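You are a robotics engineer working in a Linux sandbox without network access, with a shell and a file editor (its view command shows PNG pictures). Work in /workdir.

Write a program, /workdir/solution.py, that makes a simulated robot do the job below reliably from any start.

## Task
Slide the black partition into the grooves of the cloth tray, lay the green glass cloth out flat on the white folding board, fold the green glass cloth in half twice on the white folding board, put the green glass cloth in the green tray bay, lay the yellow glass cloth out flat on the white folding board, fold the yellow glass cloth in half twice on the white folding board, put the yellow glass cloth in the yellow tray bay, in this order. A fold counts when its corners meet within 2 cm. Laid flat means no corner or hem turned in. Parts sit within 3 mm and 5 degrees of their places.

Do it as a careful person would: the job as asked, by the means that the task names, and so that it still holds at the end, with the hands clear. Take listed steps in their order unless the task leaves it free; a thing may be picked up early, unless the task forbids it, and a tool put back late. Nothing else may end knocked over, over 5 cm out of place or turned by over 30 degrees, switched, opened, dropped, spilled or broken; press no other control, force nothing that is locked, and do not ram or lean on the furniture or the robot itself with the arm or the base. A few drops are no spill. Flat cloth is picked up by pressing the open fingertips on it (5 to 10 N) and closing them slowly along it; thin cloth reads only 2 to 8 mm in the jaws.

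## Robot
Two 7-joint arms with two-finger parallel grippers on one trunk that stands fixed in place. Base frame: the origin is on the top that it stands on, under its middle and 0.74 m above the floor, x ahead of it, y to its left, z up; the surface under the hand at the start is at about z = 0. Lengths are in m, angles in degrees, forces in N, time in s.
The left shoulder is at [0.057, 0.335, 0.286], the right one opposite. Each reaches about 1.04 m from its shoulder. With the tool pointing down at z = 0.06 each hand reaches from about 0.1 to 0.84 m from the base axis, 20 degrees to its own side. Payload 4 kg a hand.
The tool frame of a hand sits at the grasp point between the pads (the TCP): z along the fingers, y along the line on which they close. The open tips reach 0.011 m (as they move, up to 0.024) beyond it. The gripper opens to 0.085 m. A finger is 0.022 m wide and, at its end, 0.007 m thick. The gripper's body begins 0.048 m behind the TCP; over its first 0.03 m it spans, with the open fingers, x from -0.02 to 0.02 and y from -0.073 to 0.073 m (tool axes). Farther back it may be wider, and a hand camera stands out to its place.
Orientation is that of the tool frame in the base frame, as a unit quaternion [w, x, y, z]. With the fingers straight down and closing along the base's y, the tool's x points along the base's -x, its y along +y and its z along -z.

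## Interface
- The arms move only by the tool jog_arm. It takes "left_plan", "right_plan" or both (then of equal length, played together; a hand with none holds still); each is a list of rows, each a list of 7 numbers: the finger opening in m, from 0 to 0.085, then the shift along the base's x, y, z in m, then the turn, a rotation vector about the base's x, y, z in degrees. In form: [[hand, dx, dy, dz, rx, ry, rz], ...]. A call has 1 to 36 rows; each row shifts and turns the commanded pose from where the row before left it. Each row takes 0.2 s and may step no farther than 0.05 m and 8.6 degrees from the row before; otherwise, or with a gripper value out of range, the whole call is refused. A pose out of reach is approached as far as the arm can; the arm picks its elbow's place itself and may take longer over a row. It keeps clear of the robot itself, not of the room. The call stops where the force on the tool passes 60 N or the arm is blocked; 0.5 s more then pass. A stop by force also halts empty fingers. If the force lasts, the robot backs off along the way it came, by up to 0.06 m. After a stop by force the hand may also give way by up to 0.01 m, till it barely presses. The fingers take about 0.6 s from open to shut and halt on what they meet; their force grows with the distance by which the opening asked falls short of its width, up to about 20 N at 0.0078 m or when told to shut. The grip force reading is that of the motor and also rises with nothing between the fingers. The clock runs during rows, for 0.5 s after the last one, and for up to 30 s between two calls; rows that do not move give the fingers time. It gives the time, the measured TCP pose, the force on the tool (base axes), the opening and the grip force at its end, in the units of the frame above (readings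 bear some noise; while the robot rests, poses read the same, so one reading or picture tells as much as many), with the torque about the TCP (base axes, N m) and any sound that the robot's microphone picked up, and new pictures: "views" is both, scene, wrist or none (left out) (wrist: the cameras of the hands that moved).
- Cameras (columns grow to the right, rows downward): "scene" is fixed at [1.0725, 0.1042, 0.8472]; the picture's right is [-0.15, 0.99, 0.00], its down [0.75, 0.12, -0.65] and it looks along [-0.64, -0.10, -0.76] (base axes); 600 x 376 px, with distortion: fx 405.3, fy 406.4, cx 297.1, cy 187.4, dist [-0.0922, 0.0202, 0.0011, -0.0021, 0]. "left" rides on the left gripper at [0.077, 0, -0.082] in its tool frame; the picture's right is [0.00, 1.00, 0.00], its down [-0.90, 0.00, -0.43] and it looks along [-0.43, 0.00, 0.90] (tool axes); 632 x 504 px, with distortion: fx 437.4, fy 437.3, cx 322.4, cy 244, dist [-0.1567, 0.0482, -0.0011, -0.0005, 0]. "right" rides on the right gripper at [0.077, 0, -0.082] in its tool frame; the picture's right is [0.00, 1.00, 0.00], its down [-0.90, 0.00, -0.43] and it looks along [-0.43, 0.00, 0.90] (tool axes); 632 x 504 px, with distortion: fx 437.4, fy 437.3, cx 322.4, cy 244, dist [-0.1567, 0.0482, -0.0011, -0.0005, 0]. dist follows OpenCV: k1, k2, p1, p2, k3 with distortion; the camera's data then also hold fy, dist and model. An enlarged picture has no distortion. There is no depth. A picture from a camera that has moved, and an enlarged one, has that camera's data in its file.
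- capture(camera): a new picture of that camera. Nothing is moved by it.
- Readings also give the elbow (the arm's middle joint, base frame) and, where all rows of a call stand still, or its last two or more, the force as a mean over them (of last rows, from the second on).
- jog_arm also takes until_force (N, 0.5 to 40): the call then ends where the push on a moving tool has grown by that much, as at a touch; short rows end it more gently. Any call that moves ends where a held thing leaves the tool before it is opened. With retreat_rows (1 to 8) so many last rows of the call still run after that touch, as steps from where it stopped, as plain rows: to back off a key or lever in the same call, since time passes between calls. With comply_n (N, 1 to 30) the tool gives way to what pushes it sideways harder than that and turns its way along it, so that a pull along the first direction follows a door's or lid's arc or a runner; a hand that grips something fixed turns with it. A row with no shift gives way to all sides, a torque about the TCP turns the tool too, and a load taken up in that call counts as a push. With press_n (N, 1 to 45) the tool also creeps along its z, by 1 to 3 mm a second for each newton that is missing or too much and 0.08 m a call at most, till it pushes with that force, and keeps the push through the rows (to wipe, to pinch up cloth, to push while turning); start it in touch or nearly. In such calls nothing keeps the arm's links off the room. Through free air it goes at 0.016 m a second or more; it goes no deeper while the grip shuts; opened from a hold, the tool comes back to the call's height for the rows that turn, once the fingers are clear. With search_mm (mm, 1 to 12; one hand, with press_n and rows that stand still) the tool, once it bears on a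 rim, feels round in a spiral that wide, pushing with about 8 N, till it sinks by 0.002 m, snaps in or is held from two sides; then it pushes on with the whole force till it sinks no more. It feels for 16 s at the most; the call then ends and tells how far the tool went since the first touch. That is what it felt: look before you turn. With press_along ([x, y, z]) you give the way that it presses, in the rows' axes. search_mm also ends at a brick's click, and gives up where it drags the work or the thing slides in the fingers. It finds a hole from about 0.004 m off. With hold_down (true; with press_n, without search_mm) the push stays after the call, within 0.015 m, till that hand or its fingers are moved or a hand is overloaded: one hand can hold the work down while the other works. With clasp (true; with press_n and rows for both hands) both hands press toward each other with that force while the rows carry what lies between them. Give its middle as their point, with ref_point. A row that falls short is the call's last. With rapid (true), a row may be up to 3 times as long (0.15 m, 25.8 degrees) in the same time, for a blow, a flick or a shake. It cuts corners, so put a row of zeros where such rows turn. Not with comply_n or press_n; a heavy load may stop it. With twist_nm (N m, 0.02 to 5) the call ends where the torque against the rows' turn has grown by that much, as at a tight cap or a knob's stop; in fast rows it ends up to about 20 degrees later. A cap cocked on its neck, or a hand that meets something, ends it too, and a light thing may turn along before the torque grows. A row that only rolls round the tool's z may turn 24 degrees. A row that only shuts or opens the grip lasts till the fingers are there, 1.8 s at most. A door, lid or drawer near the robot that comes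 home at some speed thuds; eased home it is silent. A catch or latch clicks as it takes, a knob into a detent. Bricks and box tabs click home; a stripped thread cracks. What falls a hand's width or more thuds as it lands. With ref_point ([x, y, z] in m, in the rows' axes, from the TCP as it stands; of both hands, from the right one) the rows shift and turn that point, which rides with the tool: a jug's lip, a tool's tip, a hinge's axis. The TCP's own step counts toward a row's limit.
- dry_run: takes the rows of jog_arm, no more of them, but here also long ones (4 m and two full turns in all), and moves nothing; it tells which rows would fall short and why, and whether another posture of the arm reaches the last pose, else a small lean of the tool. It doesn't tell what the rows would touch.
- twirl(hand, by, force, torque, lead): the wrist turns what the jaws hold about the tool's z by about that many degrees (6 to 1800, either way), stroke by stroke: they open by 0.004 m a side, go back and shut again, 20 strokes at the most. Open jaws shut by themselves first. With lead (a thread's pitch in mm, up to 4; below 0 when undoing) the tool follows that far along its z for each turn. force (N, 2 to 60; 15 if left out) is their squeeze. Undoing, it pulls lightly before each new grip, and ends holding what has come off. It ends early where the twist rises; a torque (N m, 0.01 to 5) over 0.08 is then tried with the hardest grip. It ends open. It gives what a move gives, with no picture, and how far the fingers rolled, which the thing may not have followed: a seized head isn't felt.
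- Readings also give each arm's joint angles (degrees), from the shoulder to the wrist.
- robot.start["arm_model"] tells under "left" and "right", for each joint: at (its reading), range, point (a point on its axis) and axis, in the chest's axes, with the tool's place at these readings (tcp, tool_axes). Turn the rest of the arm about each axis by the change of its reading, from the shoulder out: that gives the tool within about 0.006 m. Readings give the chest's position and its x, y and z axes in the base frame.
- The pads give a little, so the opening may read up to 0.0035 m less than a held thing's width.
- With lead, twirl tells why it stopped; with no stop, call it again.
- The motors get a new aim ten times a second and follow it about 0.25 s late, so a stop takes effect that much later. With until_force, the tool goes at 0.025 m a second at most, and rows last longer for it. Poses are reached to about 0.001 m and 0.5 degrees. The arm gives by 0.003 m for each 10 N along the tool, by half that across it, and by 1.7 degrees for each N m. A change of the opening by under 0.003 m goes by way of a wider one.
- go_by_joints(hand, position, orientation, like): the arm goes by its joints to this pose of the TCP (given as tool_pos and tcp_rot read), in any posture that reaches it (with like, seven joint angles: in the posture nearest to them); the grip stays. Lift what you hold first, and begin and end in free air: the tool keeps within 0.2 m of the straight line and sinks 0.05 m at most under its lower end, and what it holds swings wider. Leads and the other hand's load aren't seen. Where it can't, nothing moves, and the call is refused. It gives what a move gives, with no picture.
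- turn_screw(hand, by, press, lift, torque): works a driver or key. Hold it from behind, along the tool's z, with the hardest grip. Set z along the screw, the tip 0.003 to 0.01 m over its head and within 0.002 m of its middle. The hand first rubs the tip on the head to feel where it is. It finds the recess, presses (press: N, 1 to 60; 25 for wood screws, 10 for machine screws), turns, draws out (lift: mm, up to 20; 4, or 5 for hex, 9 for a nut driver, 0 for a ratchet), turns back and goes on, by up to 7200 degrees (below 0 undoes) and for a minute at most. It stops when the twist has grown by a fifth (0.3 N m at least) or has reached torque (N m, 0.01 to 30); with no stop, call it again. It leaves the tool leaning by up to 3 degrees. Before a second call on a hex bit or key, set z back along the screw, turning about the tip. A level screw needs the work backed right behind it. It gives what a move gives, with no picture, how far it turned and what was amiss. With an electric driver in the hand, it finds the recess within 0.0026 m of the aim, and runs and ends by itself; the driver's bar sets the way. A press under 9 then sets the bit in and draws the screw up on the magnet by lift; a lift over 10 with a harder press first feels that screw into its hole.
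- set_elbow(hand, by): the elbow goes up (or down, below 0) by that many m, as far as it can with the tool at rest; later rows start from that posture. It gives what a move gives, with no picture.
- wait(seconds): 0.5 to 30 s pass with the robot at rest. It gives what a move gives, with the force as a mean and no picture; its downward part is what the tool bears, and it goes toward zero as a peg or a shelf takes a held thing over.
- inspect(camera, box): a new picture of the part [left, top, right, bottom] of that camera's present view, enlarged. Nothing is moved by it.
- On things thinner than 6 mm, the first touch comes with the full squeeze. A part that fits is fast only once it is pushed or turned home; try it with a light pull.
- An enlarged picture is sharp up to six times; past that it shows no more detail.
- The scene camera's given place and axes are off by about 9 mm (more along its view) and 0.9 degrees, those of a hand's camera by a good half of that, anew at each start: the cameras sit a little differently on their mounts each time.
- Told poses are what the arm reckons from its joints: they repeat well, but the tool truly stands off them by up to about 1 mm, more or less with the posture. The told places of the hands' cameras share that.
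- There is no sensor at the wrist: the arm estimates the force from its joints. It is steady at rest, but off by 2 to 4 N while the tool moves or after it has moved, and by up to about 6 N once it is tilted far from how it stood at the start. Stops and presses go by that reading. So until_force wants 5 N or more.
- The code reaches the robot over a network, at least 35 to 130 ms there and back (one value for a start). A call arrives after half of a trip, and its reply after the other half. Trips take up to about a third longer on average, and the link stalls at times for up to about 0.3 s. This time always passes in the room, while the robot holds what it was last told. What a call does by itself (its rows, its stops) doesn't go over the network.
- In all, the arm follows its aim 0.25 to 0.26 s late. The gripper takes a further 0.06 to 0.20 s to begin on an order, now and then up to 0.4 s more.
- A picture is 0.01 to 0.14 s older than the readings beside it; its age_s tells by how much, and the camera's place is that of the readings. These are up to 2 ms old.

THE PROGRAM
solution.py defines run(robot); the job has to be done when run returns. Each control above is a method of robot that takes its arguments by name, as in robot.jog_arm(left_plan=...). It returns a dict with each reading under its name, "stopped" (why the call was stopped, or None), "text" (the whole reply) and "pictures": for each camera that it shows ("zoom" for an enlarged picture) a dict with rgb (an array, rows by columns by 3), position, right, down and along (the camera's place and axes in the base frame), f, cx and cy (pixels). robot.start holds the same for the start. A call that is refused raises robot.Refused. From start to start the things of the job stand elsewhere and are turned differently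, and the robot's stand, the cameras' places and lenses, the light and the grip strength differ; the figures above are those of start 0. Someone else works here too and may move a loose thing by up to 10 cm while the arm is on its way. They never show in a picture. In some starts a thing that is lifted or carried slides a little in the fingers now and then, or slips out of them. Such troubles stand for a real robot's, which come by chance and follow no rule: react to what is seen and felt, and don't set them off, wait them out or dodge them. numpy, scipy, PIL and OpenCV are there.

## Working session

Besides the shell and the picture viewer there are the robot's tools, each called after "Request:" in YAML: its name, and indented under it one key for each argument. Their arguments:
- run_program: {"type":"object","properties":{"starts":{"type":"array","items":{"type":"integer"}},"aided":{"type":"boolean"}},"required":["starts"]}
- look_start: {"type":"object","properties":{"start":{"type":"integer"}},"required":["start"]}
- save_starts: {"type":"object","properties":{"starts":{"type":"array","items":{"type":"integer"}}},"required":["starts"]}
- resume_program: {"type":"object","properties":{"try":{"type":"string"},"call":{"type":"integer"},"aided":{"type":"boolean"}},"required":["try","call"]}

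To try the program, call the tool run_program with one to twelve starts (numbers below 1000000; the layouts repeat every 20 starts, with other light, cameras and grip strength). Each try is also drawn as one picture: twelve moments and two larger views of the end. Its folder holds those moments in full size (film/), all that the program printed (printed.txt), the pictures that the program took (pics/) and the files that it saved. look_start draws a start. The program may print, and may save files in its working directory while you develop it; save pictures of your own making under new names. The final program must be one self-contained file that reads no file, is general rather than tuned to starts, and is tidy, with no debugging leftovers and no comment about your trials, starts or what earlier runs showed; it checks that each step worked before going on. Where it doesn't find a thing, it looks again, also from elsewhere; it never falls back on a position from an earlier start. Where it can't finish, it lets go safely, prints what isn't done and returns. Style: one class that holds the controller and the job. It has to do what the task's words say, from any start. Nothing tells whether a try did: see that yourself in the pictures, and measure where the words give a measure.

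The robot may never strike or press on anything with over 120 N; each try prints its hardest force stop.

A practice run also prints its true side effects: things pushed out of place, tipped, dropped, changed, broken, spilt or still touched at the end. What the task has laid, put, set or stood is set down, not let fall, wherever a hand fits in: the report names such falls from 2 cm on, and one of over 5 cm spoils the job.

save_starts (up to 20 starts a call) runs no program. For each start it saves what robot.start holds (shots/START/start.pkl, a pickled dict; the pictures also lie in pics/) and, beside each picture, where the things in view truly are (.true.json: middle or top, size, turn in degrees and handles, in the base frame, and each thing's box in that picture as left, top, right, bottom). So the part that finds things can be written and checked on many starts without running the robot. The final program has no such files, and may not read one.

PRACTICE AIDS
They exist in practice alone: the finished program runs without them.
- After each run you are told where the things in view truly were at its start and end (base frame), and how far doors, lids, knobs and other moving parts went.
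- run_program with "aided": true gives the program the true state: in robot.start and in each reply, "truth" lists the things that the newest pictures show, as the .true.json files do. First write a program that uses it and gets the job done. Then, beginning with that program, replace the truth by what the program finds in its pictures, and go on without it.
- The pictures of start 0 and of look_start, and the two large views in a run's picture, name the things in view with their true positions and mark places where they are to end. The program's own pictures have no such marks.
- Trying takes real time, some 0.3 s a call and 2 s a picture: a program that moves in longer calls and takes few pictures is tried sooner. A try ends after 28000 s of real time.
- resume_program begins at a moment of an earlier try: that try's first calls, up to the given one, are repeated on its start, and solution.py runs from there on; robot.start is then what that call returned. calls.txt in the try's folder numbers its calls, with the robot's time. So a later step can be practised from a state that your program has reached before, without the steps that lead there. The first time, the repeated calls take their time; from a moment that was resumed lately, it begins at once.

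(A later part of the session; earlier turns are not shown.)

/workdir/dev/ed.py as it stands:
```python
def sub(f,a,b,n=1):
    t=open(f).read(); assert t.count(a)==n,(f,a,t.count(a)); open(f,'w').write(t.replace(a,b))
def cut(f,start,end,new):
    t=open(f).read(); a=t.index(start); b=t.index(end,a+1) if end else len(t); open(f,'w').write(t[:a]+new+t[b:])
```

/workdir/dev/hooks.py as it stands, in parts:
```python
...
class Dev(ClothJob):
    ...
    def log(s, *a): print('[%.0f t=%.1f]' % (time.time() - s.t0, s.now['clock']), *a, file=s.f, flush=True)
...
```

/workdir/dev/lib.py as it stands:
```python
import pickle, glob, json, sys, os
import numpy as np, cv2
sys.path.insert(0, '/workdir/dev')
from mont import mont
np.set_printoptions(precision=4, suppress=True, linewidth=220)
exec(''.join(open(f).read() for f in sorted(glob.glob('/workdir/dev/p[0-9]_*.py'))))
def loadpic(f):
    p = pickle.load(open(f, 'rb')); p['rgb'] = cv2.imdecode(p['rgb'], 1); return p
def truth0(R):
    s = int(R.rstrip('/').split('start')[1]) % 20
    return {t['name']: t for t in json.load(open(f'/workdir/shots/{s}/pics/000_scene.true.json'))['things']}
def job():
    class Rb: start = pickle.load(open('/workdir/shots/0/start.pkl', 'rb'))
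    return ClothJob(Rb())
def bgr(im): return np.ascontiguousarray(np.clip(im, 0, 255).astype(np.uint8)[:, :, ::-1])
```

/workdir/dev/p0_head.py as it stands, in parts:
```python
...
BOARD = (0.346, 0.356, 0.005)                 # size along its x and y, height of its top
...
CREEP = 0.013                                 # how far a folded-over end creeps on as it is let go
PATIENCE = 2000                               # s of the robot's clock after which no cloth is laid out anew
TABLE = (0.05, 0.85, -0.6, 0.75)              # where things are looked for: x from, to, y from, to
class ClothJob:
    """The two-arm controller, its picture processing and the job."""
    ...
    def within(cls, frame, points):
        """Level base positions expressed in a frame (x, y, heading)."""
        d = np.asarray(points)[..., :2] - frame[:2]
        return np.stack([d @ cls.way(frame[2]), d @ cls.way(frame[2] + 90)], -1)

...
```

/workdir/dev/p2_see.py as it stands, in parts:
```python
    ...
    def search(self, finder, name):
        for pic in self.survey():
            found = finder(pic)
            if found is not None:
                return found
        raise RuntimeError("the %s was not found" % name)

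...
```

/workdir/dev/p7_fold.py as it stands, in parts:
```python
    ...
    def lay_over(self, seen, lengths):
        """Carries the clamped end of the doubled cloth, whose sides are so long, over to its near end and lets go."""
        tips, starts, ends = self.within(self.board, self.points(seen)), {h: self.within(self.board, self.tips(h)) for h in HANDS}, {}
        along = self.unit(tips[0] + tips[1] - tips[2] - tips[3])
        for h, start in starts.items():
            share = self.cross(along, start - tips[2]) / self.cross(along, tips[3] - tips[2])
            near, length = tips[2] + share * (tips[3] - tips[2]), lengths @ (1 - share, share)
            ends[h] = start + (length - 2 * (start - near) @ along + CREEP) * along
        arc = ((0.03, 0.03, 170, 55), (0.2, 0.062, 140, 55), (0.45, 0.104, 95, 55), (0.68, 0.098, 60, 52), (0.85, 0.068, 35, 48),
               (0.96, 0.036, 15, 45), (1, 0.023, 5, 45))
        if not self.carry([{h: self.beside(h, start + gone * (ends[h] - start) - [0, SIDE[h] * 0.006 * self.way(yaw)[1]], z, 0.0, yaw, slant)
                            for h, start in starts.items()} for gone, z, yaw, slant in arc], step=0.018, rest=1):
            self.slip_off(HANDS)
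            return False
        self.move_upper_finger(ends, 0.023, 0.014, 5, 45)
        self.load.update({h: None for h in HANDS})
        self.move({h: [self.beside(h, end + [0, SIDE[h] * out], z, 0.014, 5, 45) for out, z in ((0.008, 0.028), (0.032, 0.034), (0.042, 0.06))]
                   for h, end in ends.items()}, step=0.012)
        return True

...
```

View /workdir/pics/m.png

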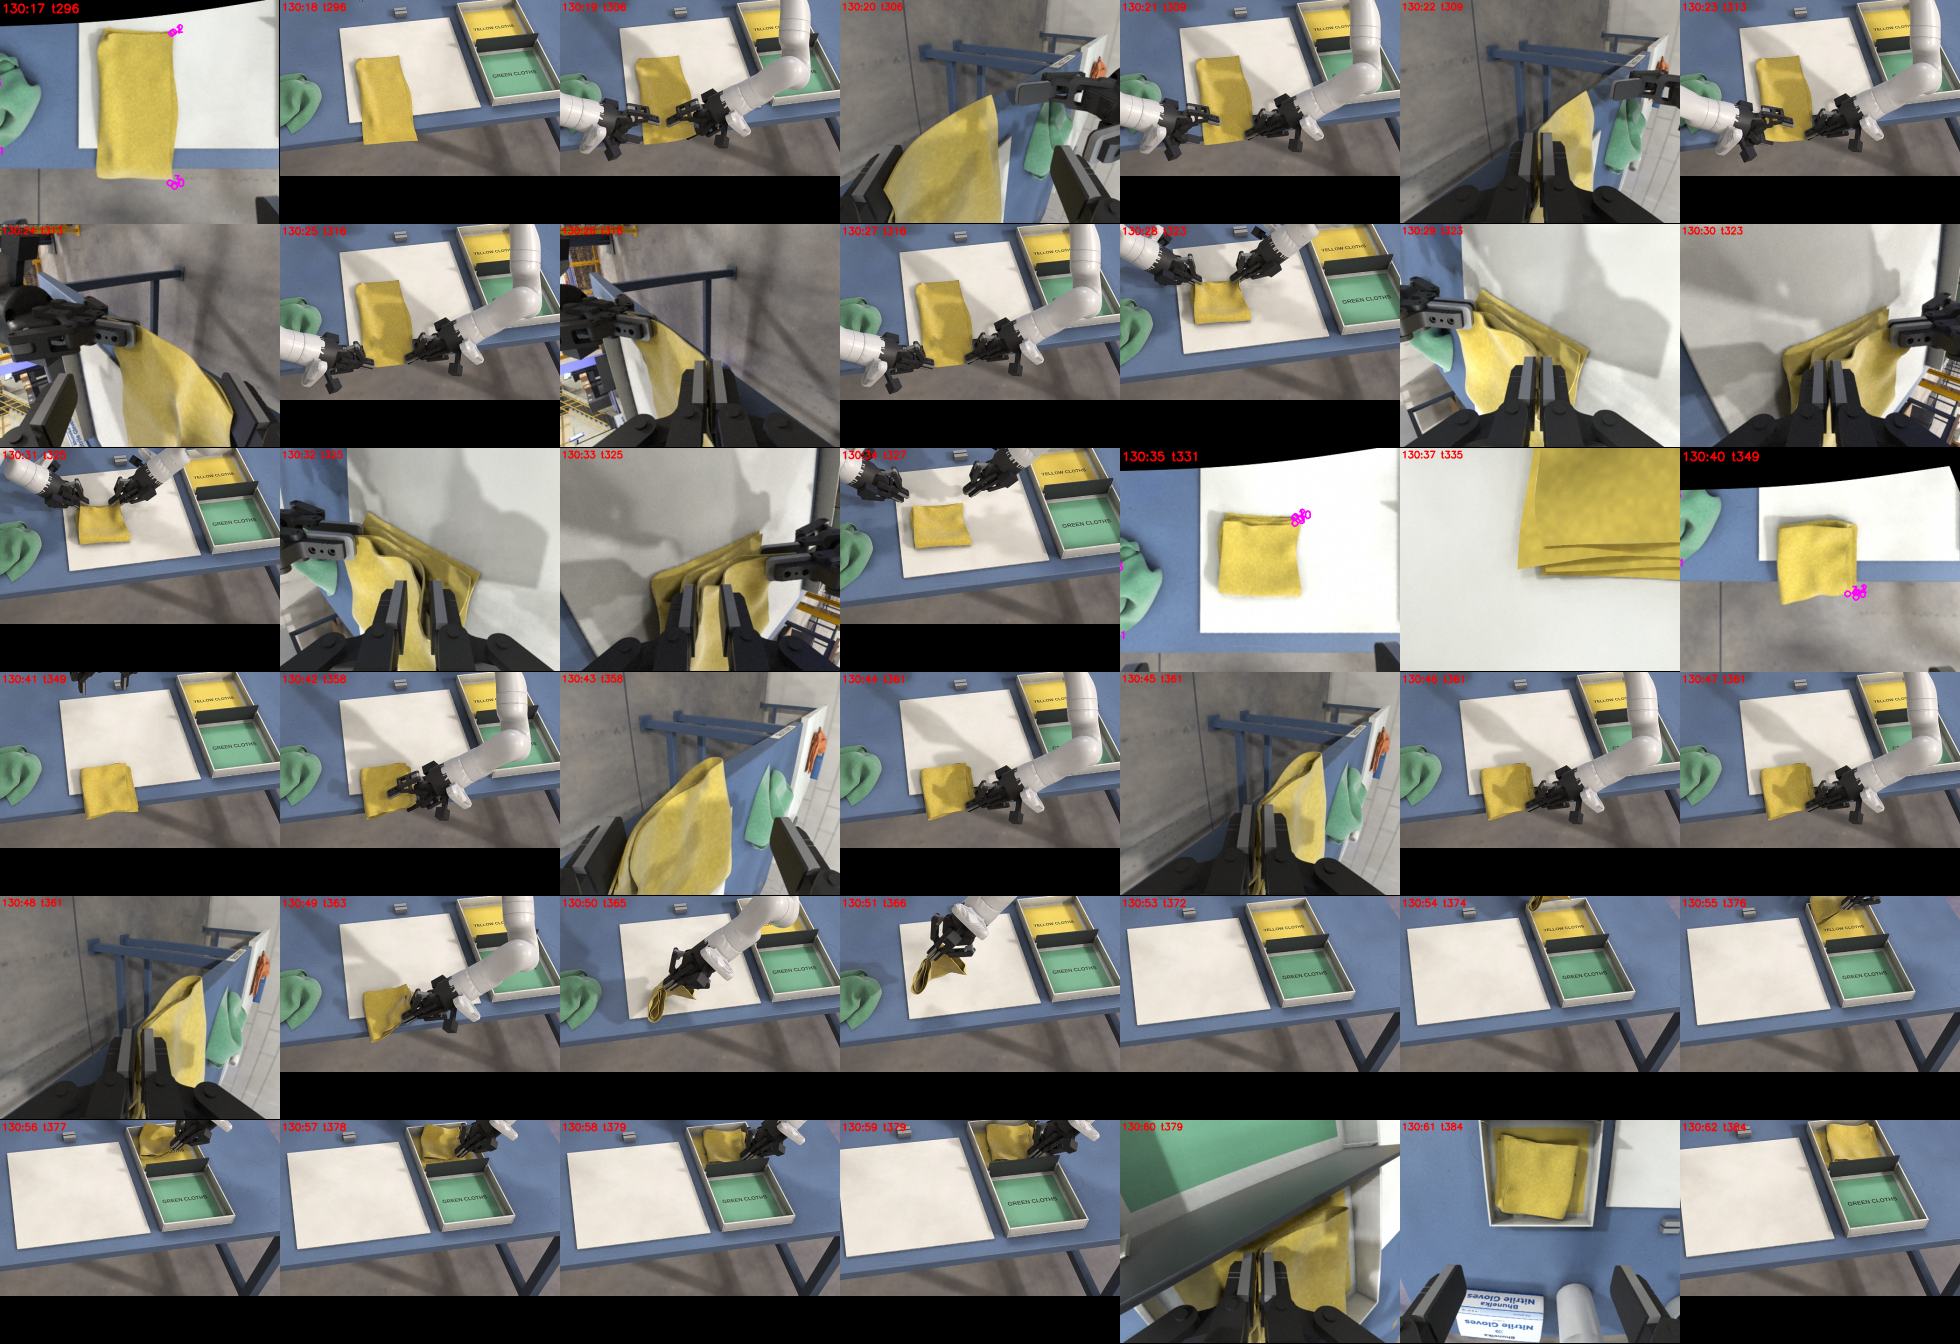

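```bash
cd /workdir/dev; cat > /tmp/x.py <<'EOF'
from ed import *
sub('p7_fold.py', ' @ along + CREEP) * along', ' @ along + 0.002) * along')
cut('p0_head.py', 'CREEP = ', 'PATIENCE', '')
EOF
PYTHONPATH=. python3 /tmp/x.py; python3 tags2.py 6 320 look 365 700 054_start312; cat > /tmp/m.py <<'EOF'
from lib import *
import re, ast
def parse(l):
    out = {}
    for m in re.finditer(r"\('(l|r)', (\[[^\]]*\]), 'F', (\[[^\]]*\]), 'o', ([\d.\-e]+)", l):
        out[m.group(1)] = (np.array(ast.literal_eval(m.group(2))), np.array(ast.literal_eval(m.group(3))), float(m.group(4)))
    return out
rows = []
for R in sorted(glob.glob('/workdir/runs/%s_start*' % sys.argv[1])):
    L = [l for l in open(R + '/log.txt')]; board = None
    for k, l in enumerate(L):
        if 'SAY pinch' not in l and 'SAY MISS' not in l: continue
        js = [j for j in range(k) if '  jog' in L[j]][-5:]
        if 'press_n' not in L[js[1]] or any(set(parse(L[j])) != set(parse(L[js[1]])) for j in js): continue
        hov = [int(x.split()[-1]) for x in L[max(0, k - 18):k] if 'TAG hover' in x]
        if not hov: continue
        if board is None: board = loadpic(R + '/p%03d.pkl' % hov[-1])['board']
        P = parse(L[js[1]])
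        for n, (h, (pose, F, o)) in enumerate(P.items()):
            d = parse(L[js[0]])[h]; loc = ClothJob.within(board, pose[:2]); edge = (np.abs(loc) - np.array(BOARD[:2]) / 2).max()
            rows.append(dict(run=R.split('/')[-1], t=float(l.split('t=')[1].split(']')[0]), h=h, pose=pose, F=F, F0=d[1], gathered=o, o1=parse(L[js[3]])[h][2], o=parse(L[js[4]])[h][2], edge=edge, lean=np.hypot(*pose[4:]), z0=d[0][2], p0=d[0], two=len(P) == 2,
                             pic=hov[-len(P) + n], w=d[2], loc=loc, force=float(re.search(r"press_n': ([\d.]+)", L[js[1]]).group(1))))
pickle.dump(rows, open('/tmp/pinches%s.pkl' % sys.argv[1], 'wb'))
rows = [r for r in rows if r['force'] < 8.5]
for r in rows:
    if r['o'] < 0.00155 and len(sys.argv) > 2: print(r['run'][9:], int(r['t']), r['h'], r['two'], np.int32(1000 * r['loc']), 'z %.1f' % (1000 * r['pose'][2]), 'yaw %.0f lean %.0f edge %.3f' % (r['pose'][3], r['lean'], r['edge']), 'F0', r['F0'][2], 'F', r['F'][2], r['gathered'], r['o1'], r['o'], r['pic'])
for h in 'lr':
  for two in (False, True):
    print(h, two, [(name, len(a), sum(x < 0.00155 for x in a)) for name, sel in (('edge', lambda r: abs(r['edge']) < 0.025), ('board', lambda r: r['edge'] <= -0.025), ('table', lambda r: r['edge'] >= 0.025)) for a in [[r['o'] for r in rows if r['h'] == h and r['two'] == two and sel(r)]]])
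EOF
cp /tmp/m.py misses.py; python3 misses.py 054 v; python3 misses.py 048
```

```text
312 202 l True [ 65 -28] z 31.0 yaw 76 lean 1 edge -0.107 F0 0.4 F 9.3 0.0152 0.0008 0.0004 38
312 228 l True [ 99 -43] z 31.0 yaw 68 lean 2 edge -0.073 F0 -0.6 F 7.7 0.0148 0.0 0.0 42
312 412 r True [-92 -93] z 31.0 yaw -227 lean 0 edge -0.081 F0 -1.1 F 9.4 0.0148 0.0008 0.0004 67
312 439 r True [-133 -105] z 31.0 yaw -234 lean 0 edge -0.040 F0 -0.4 F 9.3 0.0152 0.0004 0.0 72
312 493 r True [-58  53] z 32.0 yaw -119 lean 12 edge -0.114 F0 -2.1 F 9.8 0.0131 0.0 0.0 81
312 514 l True [-66  77] z 31.0 yaw 230 lean 1 edge -0.100 F0 0.2 F 8.6 0.0144 0.0011 0.0011 84
312 539 r True [-82  79] z 33.0 yaw -125 lean 13 edge -0.090 F0 -1.1 F 8.1 0.0144 0.0 0.0 89
312 563 r True [-97  98] z 33.0 yaw -133 lean 13 edge -0.075 F0 -0.5 F 9.6 0.0152 0.0 0.0 93
312 639 r False [-54  20] z 31.0 yaw -106 lean 0 edge -0.119 F0 -0.2 F 8.6 0.0156 0.0 0.0 104
312 660 r True [-90  26] z 32.0 yaw -111 lean 13 edge -0.083 F0 -1.1 F 8.4 0.0152 0.0 0.0 108
312 679 r True [-116   41] z 32.0 yaw -111 lean 12 edge -0.056 F0 0.1 F 8.2 0.0152 0.0008 0.0 112
312 789 r False [-50  85] z 33.0 yaw -188 lean 1 edge -0.092 F0 0.8 F 7.3 0.0156 0.0061 0.0015 122
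312 810 r False [-42  74] z 32.0 yaw -163 lean 1 edge -0.103 F0 0.2 F 6.8 0.0152 0.0015 0.0011 125
313 220 l False [ 33 -45] z 68.0 yaw 98 lean 4 edge -0.133 F0 29.4 F 17.1 0.0164 0.0 0.0 42
313 248 l True [ 48 -15] z 32.0 yaw 69 lean 4 edge -0.124 F0 2.3 F 7.1 0.0144 0.0 0.0 45
313 362 l True [-54  84] z 31.0 yaw 214 lean 0 edge -0.093 F0 0.5 F 7.1 0.016 0.0 0.0 59
313 383 l True [-86 106] z 32.0 yaw 220 lean 12 edge -0.071 F0 -0.1 F 11.1 0.016 0.0 0.0 63
313 433 r True [-33  -7] z 31.0 yaw -87 lean 0 edge -0.140 F0 1.6 F 8.2 0.0164 0.0 0.0 72
314 284 r False [ 13 -22] z 32.0 yaw -196 lean 0 edge -0.156 F0 0.0 F 10.0 0.016 0.0 0.0 68
314 306 r False [18 -7] z 32.0 yaw -195 lean 0 edge -0.155 F0 1.9 F 9.1 0.0151 0.0 0.0 71
314 533 r True [ 81 -95] z 31.0 yaw -123 lean 1 edge -0.083 F0 0.0 F 9.4 0.0155 0.0013 0.0013 105
314 559 l True [-65  74] z 31.0 yaw 224 lean 0 edge -0.103 F0 1.8 F 8.6 0.0151 0.0004 0.0004 108
314 1025 l False [ 11 -53] z 31.0 yaw 104 lean 0 edge -0.125 F0 -0.5 F 9.3 0.016 0.0 0.0 203
315 466 r False [46 12] z 30.0 yaw -246 lean 2 edge -0.127 F0 -0.9 F 8.2 0.014 0.0011 0.0011 57
315 703 l False [-23 -18] z 32.0 yaw 112 lean 0 edge -0.149 F0 3.7 F 8.3 0.0155 0.0025 0.0014 74
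316 560 r True [  92 -124] z 31.0 yaw -146 lean 1 edge -0.053 F0 0.7 F 8.8 0.0139 0.0012 0.0012 90
316 579 r True [ 101 -133] z 31.0 yaw -150 lean 1 edge -0.044 F0 -1.1 F 9.5 0.0151 0.0 0.0 94
316 919 l False [-39 -30] z 31.0 yaw 95 lean 0 edge -0.133 F0 -1.6 F 9.7 0.0159 0.0 0.0 160
316 948 r True [-81 -36] z 31.0 yaw -78 lean 1 edge -0.091 F0 0.6 F 9.2 0.0159 0.0012 0.0012 164
317 868 r True [-93  77] z 32.0 yaw -124 lean 13 edge -0.080 F0 1.1 F 9.6 0.0145 0.0 0.0 156
317 952 r True [-93 101] z 32.0 yaw -136 lean 13 edge -0.077 F0 0.3 F 8.3 0.0137 0.0 0.0 168
317 978 l True [-97 139] z 33.0 yaw 219 lean 10 edge -0.039 F0 1.5 F 7.8 0.0151 0.0 0.0 171
318 193 l True [ 55 -16] z 31.0 yaw 81 lean 2 edge -0.118 F0 0.4 F 9.6 0.0163 0.0 0.0 38
318 213 l True [ 81 -27] z 31.0 yaw 79 lean 2 edge -0.092 F0 1.8 F 7.9 0.0141 0.0 0.0 42
318 238 l True [ 95 -44] z 31.0 yaw 74 lean 3 edge -0.078 F0 1.5 F 8.5 0.0137 0.0 0.0 46
318 480 l True [111  98] z 30.0 yaw 130 lean 0 edge -0.062 F0 1.0 F 8.7 0.0163 0.0 0.0 82
318 526 l True [110  89] z 30.0 yaw 135 lean 1 edge -0.063 F0 1.3 F 7.1 0.016 0.0015 0.0015 95
318 626 r True [ 76 -96] z 31.0 yaw -136 lean 1 edge -0.081 F0 -0.3 F 7.8 0.016 0.0 0.0 120
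318 717 r True [ 81 -93] z 31.0 yaw -137 lean 1 edge -0.084 F0 -0.8 F 10.2 0.0133 0.0 0.0 140
318 738 r True [ 121 -126] z 31.0 yaw -130 lean 1 edge -0.051 F0 -0.7 F 8.8 0.016 0.0015 0.0015 145
320 134 l False [ 89 -97] z 32.0 yaw 142 lean 0 edge -0.081 F0 0.3 F 8.9 0.0152 0.0 0.0 33
320 367 r True [ 52 -40] z 31.0 yaw -110 lean 1 edge -0.121 F0 0.0 F 8.1 0.0128 0.0 0.0 53
320 389 l True [ 92 -52] z 31.0 yaw 75 lean 1 edge -0.081 F0 0.8 F 9.0 0.0132 0.0 0.0 56
320 411 l True [-39  56] z 32.0 yaw 60 lean 2 edge -0.121 F0 3.6 F 2.8 0.014 0.0 0.0 60
320 432 r True [101 -35] z 31.0 yaw -101 lean 3 edge -0.072 F0 0.7 F 9.1 0.0132 0.0 0.0 65
320 456 l True [159 -39] z 31.0 yaw 88 lean 2 edge -0.014 F0 4.4 F 8.8 0.0152 0.0004 0.0004 68
320 599 l True [ 49 -16] z 31.0 yaw 93 lean 1 edge -0.124 F0 0.2 F 11.1 0.0172 0.0 0.0 83
321 542 r True [ 61 -84] z 32.0 yaw -126 lean 4 edge -0.093 F0 0.3 F 8.5 0.0148 0.0 0.0 64
321 840 r True [-50  97] z 32.0 yaw -135 lean 13 edge -0.081 F0 -0.3 F 8.6 0.0144 0.0012 0.0012 130
321 961 r True [-57 -82] z 31.0 yaw -215 lean 2 edge -0.095 F0 0.6 F 7.4 0.0148 0.0012 0.0012 144
321 995 r True [-61 -94] z 31.0 yaw -226 lean 0 edge -0.083 F0 -0.3 F 8.3 0.0128 0.0 0.0 152
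322 145 l False [60  8] z 31.0 yaw 218 lean 1 edge -0.113 F0 0.5 F 7.6 0.0161 0.0016 0.0012 33
322 228 l True [ 23 120] z 30.0 yaw 125 lean 0 edge -0.057 F0 0.6 F 8.2 0.0136 0.0012 0.0012 41
322 842 r False [-145 -221] z 26.0 yaw -218 lean 0 edge 0.043 F0 8.3 F 8.1 0.0136 0.0012 0.0012 176
322 868 r False [-139 -209] z 26.0 yaw -229 lean 0 edge 0.031 F0 7.6 F 2.5 0.012 0.0 0.0 179
322 894 r False [-123 -190] z 27.0 yaw -237 lean 0 edge 0.012 F0 6.1 F 9.0 0.0161 0.0032 0.0 182
322 915 r False [-150 -178] z 31.0 yaw -226 lean 0 edge 0.000 F0 7.5 F 10.4 0.014 0.0 0.0 185
323 574 l True [-122  120] z 31.0 yaw 234 lean 0 edge -0.050 F0 -0.2 F 10.2 0.0161 0.0 0.0 103
l False [('edge', 4, 0), ('board', 80, 6), ('table', 0, 0)]
l True [('edge', 2, 1), ('board', 79, 18), ('table', 0, 0)]
r False [('edge', 5, 2), ('board', 65, 6), ('table', 17, 2)]
r True [('edge', 2, 0), ('board', 79, 23), ('table', 0, 0)]
l False [('edge', 4, 1), ('board', 76, 4), ('table', 1, 0)]
l True [('edge', 1, 1), ('board', 59, 11), ('table', 0, 0)]
r False [('edge', 2, 0), ('board', 50, 4), ('table', 15, 0)]
r True [('edge', 1, 1), ('board', 59, 12), ('table', 0, 0)]
```

View /workdir/pics/m.png

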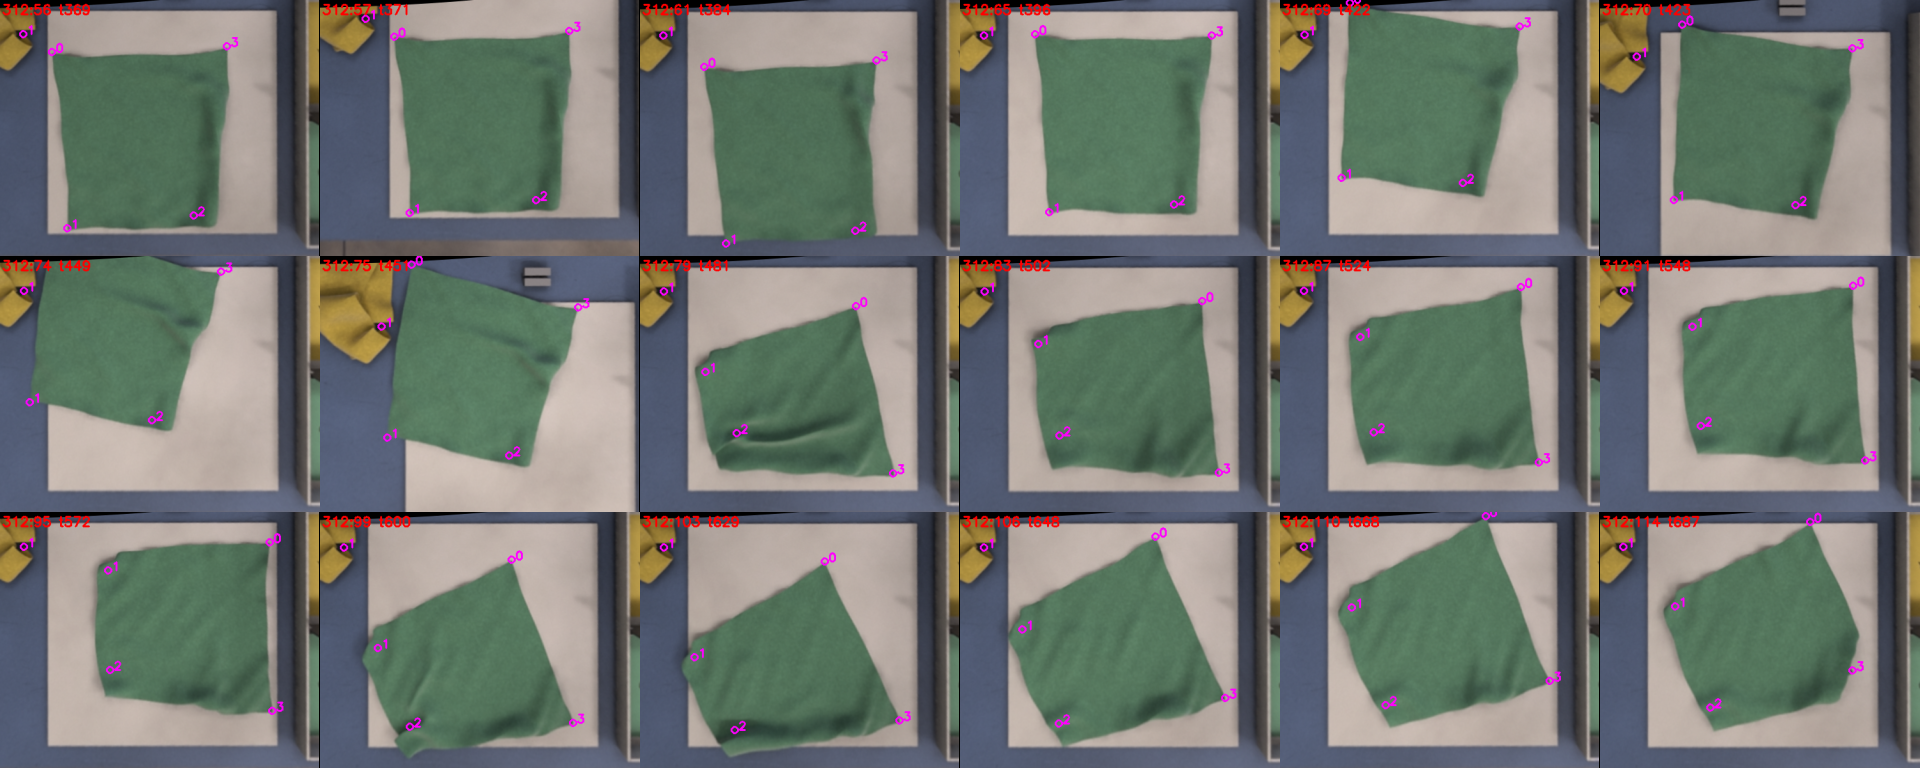

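```bash
cd /workdir/dev; wc -l p*_*.py hooks.py; cat p0_head.py p1_motion.py
```

```text
   112 p0_head.py
   134 p1_motion.py
   284 p2_see.py
   200 p3_part.py
   163 p4_clothsee.py
   136 p5_clothmove.py
   196 p6_flat.py
   217 p7_fold.py
    44 p8_job.py
    12 pics_at.py
   152 hooks.py
  1650 total
"""Fits the partition into the cloth tray, then lays out, folds and stores two glass cloths."""
import contextlib
import itertools
from types import SimpleNamespace

import cv2
import numpy as np
from scipy.ndimage import gaussian_filter1d, minimum_filter1d
from scipy.optimize import least_squares
from scipy.spatial.transform import Rotation

HANDS = ("left", "right")
SIDE = {"left": 1, "right": -1}
OTHER = {"left": "right", "right": "left"}
UP = np.array([0.0, 0.0, 1.0])
FINGERS_DOWN = Rotation.from_quat([0, 1, 0, 0])

OPEN = 0.085                                  # widest opening of the jaws
CAMERA = np.array([0.077, 0.0, -0.082])       # a hand's camera in its tool frame
WRIST = 0.3095                                # from the wrist's centre to the TCP
REACH = (0.3, 0.705)                          # nearest and farthest that the wrist is sent from its shoulder
FULL_REACH = 0.724                            # farthest where the hand presses on nothing
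YAW_RANGE = (-5.0, 275.0)                     # turns that suit the left wrist; mirrored for the right
REST_JOINTS = np.array([-45, 15, -45, 112, 12, 60, 80])
GIVE = 0.0003                                 # m for each N along the tool

BOARD = (0.346, 0.356, 0.005)                 # size along its x and y, height of its top
TRAY = (0.38, 0.2, 0.036)
TRAY_FLOOR, TRAY_WALL = 0.004, 0.004
BAY_OFFSET = 0.094                            # from the grooves to the middle of a bay
LABEL = (0.16, 0.17)                          # the coloured floor of a bay
PARTITION = (0.003, 0.19, 0.06)
STAND = (0.03, 0.04)
CLOTH = 0.274                                 # side of a cloth
BITE = 0.052                                  # opening from which cloth is pinched up
OVERHANG = 0.032                              # how far a folded cloth stands out over the table's edge to be taken
PATIENCE = 2000                               # s of the robot's clock after which no cloth is laid out anew
TABLE = (0.05, 0.85, -0.6, 0.75)              # where things are looked for: x from, to, y from, to


class ClothJob:
    """The two-arm controller, its picture processing and the job."""

    def __init__(self, robot):
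        self.robot = robot
        self.now = robot.start
        self.grip = {h: float(np.clip(self.now[h + "_opening"], 0, OPEN)) for h in HANDS}
        self.pressed = {h: 0.0 for h in HANDS}
        self.load = {h: None for h in HANDS}
        self.mount = {camera: np.zeros(6) for camera in (*HANDS, "scene")}
        self.shoulder = {h: np.add(self.now["chest position"], robot.start["arm_model"][h]["point"][1]) for h in HANDS}
        self.board = self.tray = self.stand = self.edge = None
        self.overseen, self.misses = False, 0

    # ---------------------------------------------------------------- geometry

    @staticmethod
    def unit(v):
        return np.asarray(v, float) / max(np.linalg.norm(v), 1e-9)

    @staticmethod
    def way(degrees):
        """Level unit vector with this heading."""
        return np.array([np.cos(np.radians(degrees)), np.sin(np.radians(degrees))])

    @staticmethod
    def heading(v):
        return float(np.degrees(np.arctan2(v[1], v[0])))

    @staticmethod
    def wrap(degrees, period=360.0):
        return (degrees + period / 2) % period - period / 2

    @classmethod
    def at(cls, frame, x, y, z=None):
        """Base position of a point given in a level frame (x, y, heading)."""
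        xy = np.array(frame[:2]) + x * cls.way(frame[2]) + y * cls.way(frame[2] + 90)
        return xy if z is None else np.append(xy, z)

    @classmethod
    def rectangle(cls, frame, size, z=None):
        """The corners, counterclockwise, of a level rectangle round a frame."""
        return np.array([cls.at(frame, sx * size[0] / 2, sy * size[1] / 2, z) for sx, sy in ((1, -1), (1, 1), (-1, 1), (-1, -1))])

    @classmethod
    def within(cls, frame, points):
        """Level base positions expressed in a frame (x, y, heading)."""
        d = np.asarray(points)[..., :2] - frame[:2]
        return np.stack([d @ cls.way(frame[2]), d @ cls.way(frame[2] + 90)], -1)

    @staticmethod
    def pose(position, yaw, lean=(0.0, 0.0)):
        """A tool pose: position, turn about the vertical, and the degrees by which the fingers lean to x and y."""
        return np.array([*position, yaw, *lean], float)

    @staticmethod
    def attitude(pose):
        lean = Rotation.from_rotvec([pose[5], -pose[4], 0], degrees=True)
        return lean * Rotation.from_euler("z", pose[3], degrees=True) * FINGERS_DOWN

    @classmethod
    def as_pose(cls, position, attitude, rough_yaw):
        along = attitude.apply(UP)
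        lean = cls.unit(along[:2]) * np.degrees(np.arctan2(np.hypot(*along[:2]), -along[2]))
        upright = Rotation.from_rotvec([lean[1], -lean[0], 0], degrees=True).inv() * attitude
        return cls.pose(position, rough_yaw + cls.wrap(cls.heading(upright.apply([-1, 0, 0])) - rough_yaw), lean)

    @staticmethod
    def tip_length(opening):
        """How far the fingertips reach beyond the TCP."""
        return 0.0248 - 1.9 * opening ** 2

    # ---------------------------------------------------------------- moving

    def where(self, hand):
        """The measured pose, its yaw unwound by the readings of the wrist's two rolling joints."""
        (w, x, y, z), joints = self.now[hand + "_tcp_rot"], self.now[hand + "_joint angles"]
        rough = SIDE[hand] * (160 - joints[4] - joints[6])
        return self.as_pose(self.now[hand + "_tool_pos"], Rotation.from_quat([x, y, z, w]), rough)

    def force(self, hand):
        return np.array(self.now[hand + "_ft_force"], float)

    def holds(self, hand):
        return self.grip[hand] == 0 and self.now[hand + "_opening"] > 0.0007

    def is_at(self, hand, pose):
        now = self.where(hand)
        return np.linalg.norm(now[:3] - pose[:3]) < 0.008 and (self.attitude(now) * self.attitude(pose).inv()).magnitude() < 0.08

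    def yaws(self, hand, yaw, period=180.0):
        """The yaws that this wrist can take and that equal this one but for whole periods."""
        options = self.wrap(yaw, period) + period * np.arange(-3, 4)
        return [y for y in options if YAW_RANGE[0] <= SIDE[hand] * y <= YAW_RANGE[1]]

    def stretch(self, hand, pose):
        """Distance from the shoulder to the wrist at this pose."""
        return np.linalg.norm(pose[:3] - WRIST * self.attitude(pose).apply(UP) - self.shoulder[hand])

    def in_reach(self, hand, pose, way=None, reach=REACH[1]):
        """This pose, leaned (in line with the shoulder, or along a given line) as far as the reach demands."""
        outward = self.unit(pose[:2] - self.shoulder[hand][:2])
        way = outward if way is None else way * np.sign(way @ outward + 1e-9)
        pose = pose.copy()
        while self.stretch(hand, pose) > reach and np.hypot(*pose[4:]) < 56:
            pose[4:] += way
        while self.stretch(hand, pose) < REACH[0] and pose[4:] @ way > -30:
            pose[4:] -= way
        return pose

    def tips(self, hand):
        """Where the fingertips are."""
        pose = self.where(hand)
        return pose[:3] + self.tip_length(self.grip[hand]) * self.attitude(pose).apply(UP)

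    def by_tips(self, hand, tips, yaw, lean=(0.0, 0.0), way=None, reach=REACH[1]):
        """The pose, in reach, that brings the lowest edge of the fingertips to this place."""
        length = self.tip_length(self.grip[hand])
        pose = self.in_reach(hand, self.pose(tips + length * UP, yaw, lean), way, reach)
        across, _, along = self.attitude(pose).as_matrix().T
        pose[:3] = tips - length * along + 0.01 * abs(across[2]) * UP
        return pose

    def jog(self, plans, **options):
        """Plays rows of any number; tells whether all of them ran."""
        for first in range(0, len(next(iter(plans.values()))), 36):
            rows = {h + "_plan": np.array(plan[first:first + 36], float).tolist() for h, plan in plans.items()}
            self.now = self.robot.jog_arm(**rows, **options)
            if self.now["stopped"]:
                return False
        return True

    def move(self, routes, step=0.045, turn=8.0, rest=0, **options):
        """Takes one or both hands through their lists of poses, in step with each other; tells whether they got there."""
        last = {h: self.where(h) for h in routes}
        for h in routes:
            last[h][:3] += GIVE * self.pressed[h] * self.attitude(last[h]).apply(UP)
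            self.pressed[h] = 0.0
        plans = {h: [] for h in routes}
        for goals in zip(*routes.values()):
            legs = {h: goal - last[h] for h, goal in zip(routes, goals)}
            count = max(max(np.linalg.norm(d[:3]) / step, (abs(d[3]) + np.hypot(*d[4:])) / turn) for d in legs.values())
            count = max(1, int(np.ceil(count)))
            for h, leg in legs.items():
                for _ in range(count):
                    goal = last[h] + leg / count
                    roll = (self.attitude(goal) * self.attitude(last[h]).inv()).as_rotvec(degrees=True)
                    plans[h].append([self.grip[h], *leg[:3] / count, *roll])
                    last[h] = goal
        for h in routes:
            plans[h] += [[self.grip[h]] + [0] * 6] * rest
        return self.jog(plans, **options) and all(self.is_at(h, route[-1]) for h, route in routes.items())

    def travel(self, goals, height=0.16, rest=1):
        """Brings empty hands to these poses, clear of all that is on the table; an idle hand goes aside meanwhile."""
        idle = [h for h in HANDS if h not in goals and not self.load[h]]
        aside = {h: self.rest_pose(h) for h in idle if not self.is_at(h, self.rest_pose(h))}
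        arrived = self.cross_over({**aside, **goals}, height, rest)
        strayed = [h for h, goal in goals.items() if not (arrived or self.is_at(h, goal))]
        for h in idle + strayed:
            self.straighten(h)
        return not strayed or self.cross_over(goals, height, rest)

    def cross_over(self, goals, height, rest):
        """Takes the hands up to this height, across, and down to their goals."""
        routes = {}
        for h, goal in goals.items():
            rise, over = self.where(h), goal.copy()
            rise[2], over[2] = max(rise[2], height), max(over[2], height)
            routes[h] = [self.in_reach(h, rise), self.in_reach(h, over), goal]
        for k in (2, 0):
            if all(np.allclose(r[k], r[1] if k else self.where(h), atol=1e-3) for h, r in routes.items()):
                routes = {h: r[:k] + r[k + 1:] for h, r in routes.items()}
        return (not routes or self.move(routes, step=0.07, turn=15.0, rest=rest, rapid=True)
                or self.move({h: [goal] for h, goal in goals.items()}, rest=rest))

    def park(self):
        self.travel({}, rest=0)

    def rest_pose(self, hand):
        return self.pose((0.36, SIDE[hand] * 0.42, 0.26), SIDE[hand] * 90)

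    def straighten(self, hand):
        """Puts an empty arm right, at rest, if its elbow has sunk or swung inward, or if its joints have wound up."""
        pose, elbow = self.rest_pose(hand), self.now[hand + "_elbow"]
        if SIDE[hand] * elbow[1] < 0.27 or elbow[2] < 0.65:
            self.now = self.robot.set_elbow(hand=hand, by=0.2)
        if self.is_at(hand, pose) and np.all(np.abs(self.now[hand + "_joint angles"] - REST_JOINTS) < (75, 60, 75, 60, 75, 55, 90)):
            return
        x, y, z, w = self.attitude(pose).as_quat()
        with contextlib.suppress(self.robot.Refused):
            self.now = self.robot.go_by_joints(hand=hand, position=pose[:3].tolist(), orientation=[w, x, y, z], like=REST_JOINTS.tolist())

    def set_grip(self, hands, opening, rows=2):
        for h in hands:
            self.grip[h] = opening
        self.jog({h: [[opening] + [0] * 6] * rows for h in hands})

    def lift(self, hands, by, step=0.025, **options):
        return self.move({h: [self.where(h) + [0, 0, by, 0, 0, 0]] for h in hands}, step=step, **options)

    def let_go(self, hands, opening):
        self.set_grip(hands, opening)
        self.load.update({h: None for h in hands})
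        self.lift(hands, 0.07)
```

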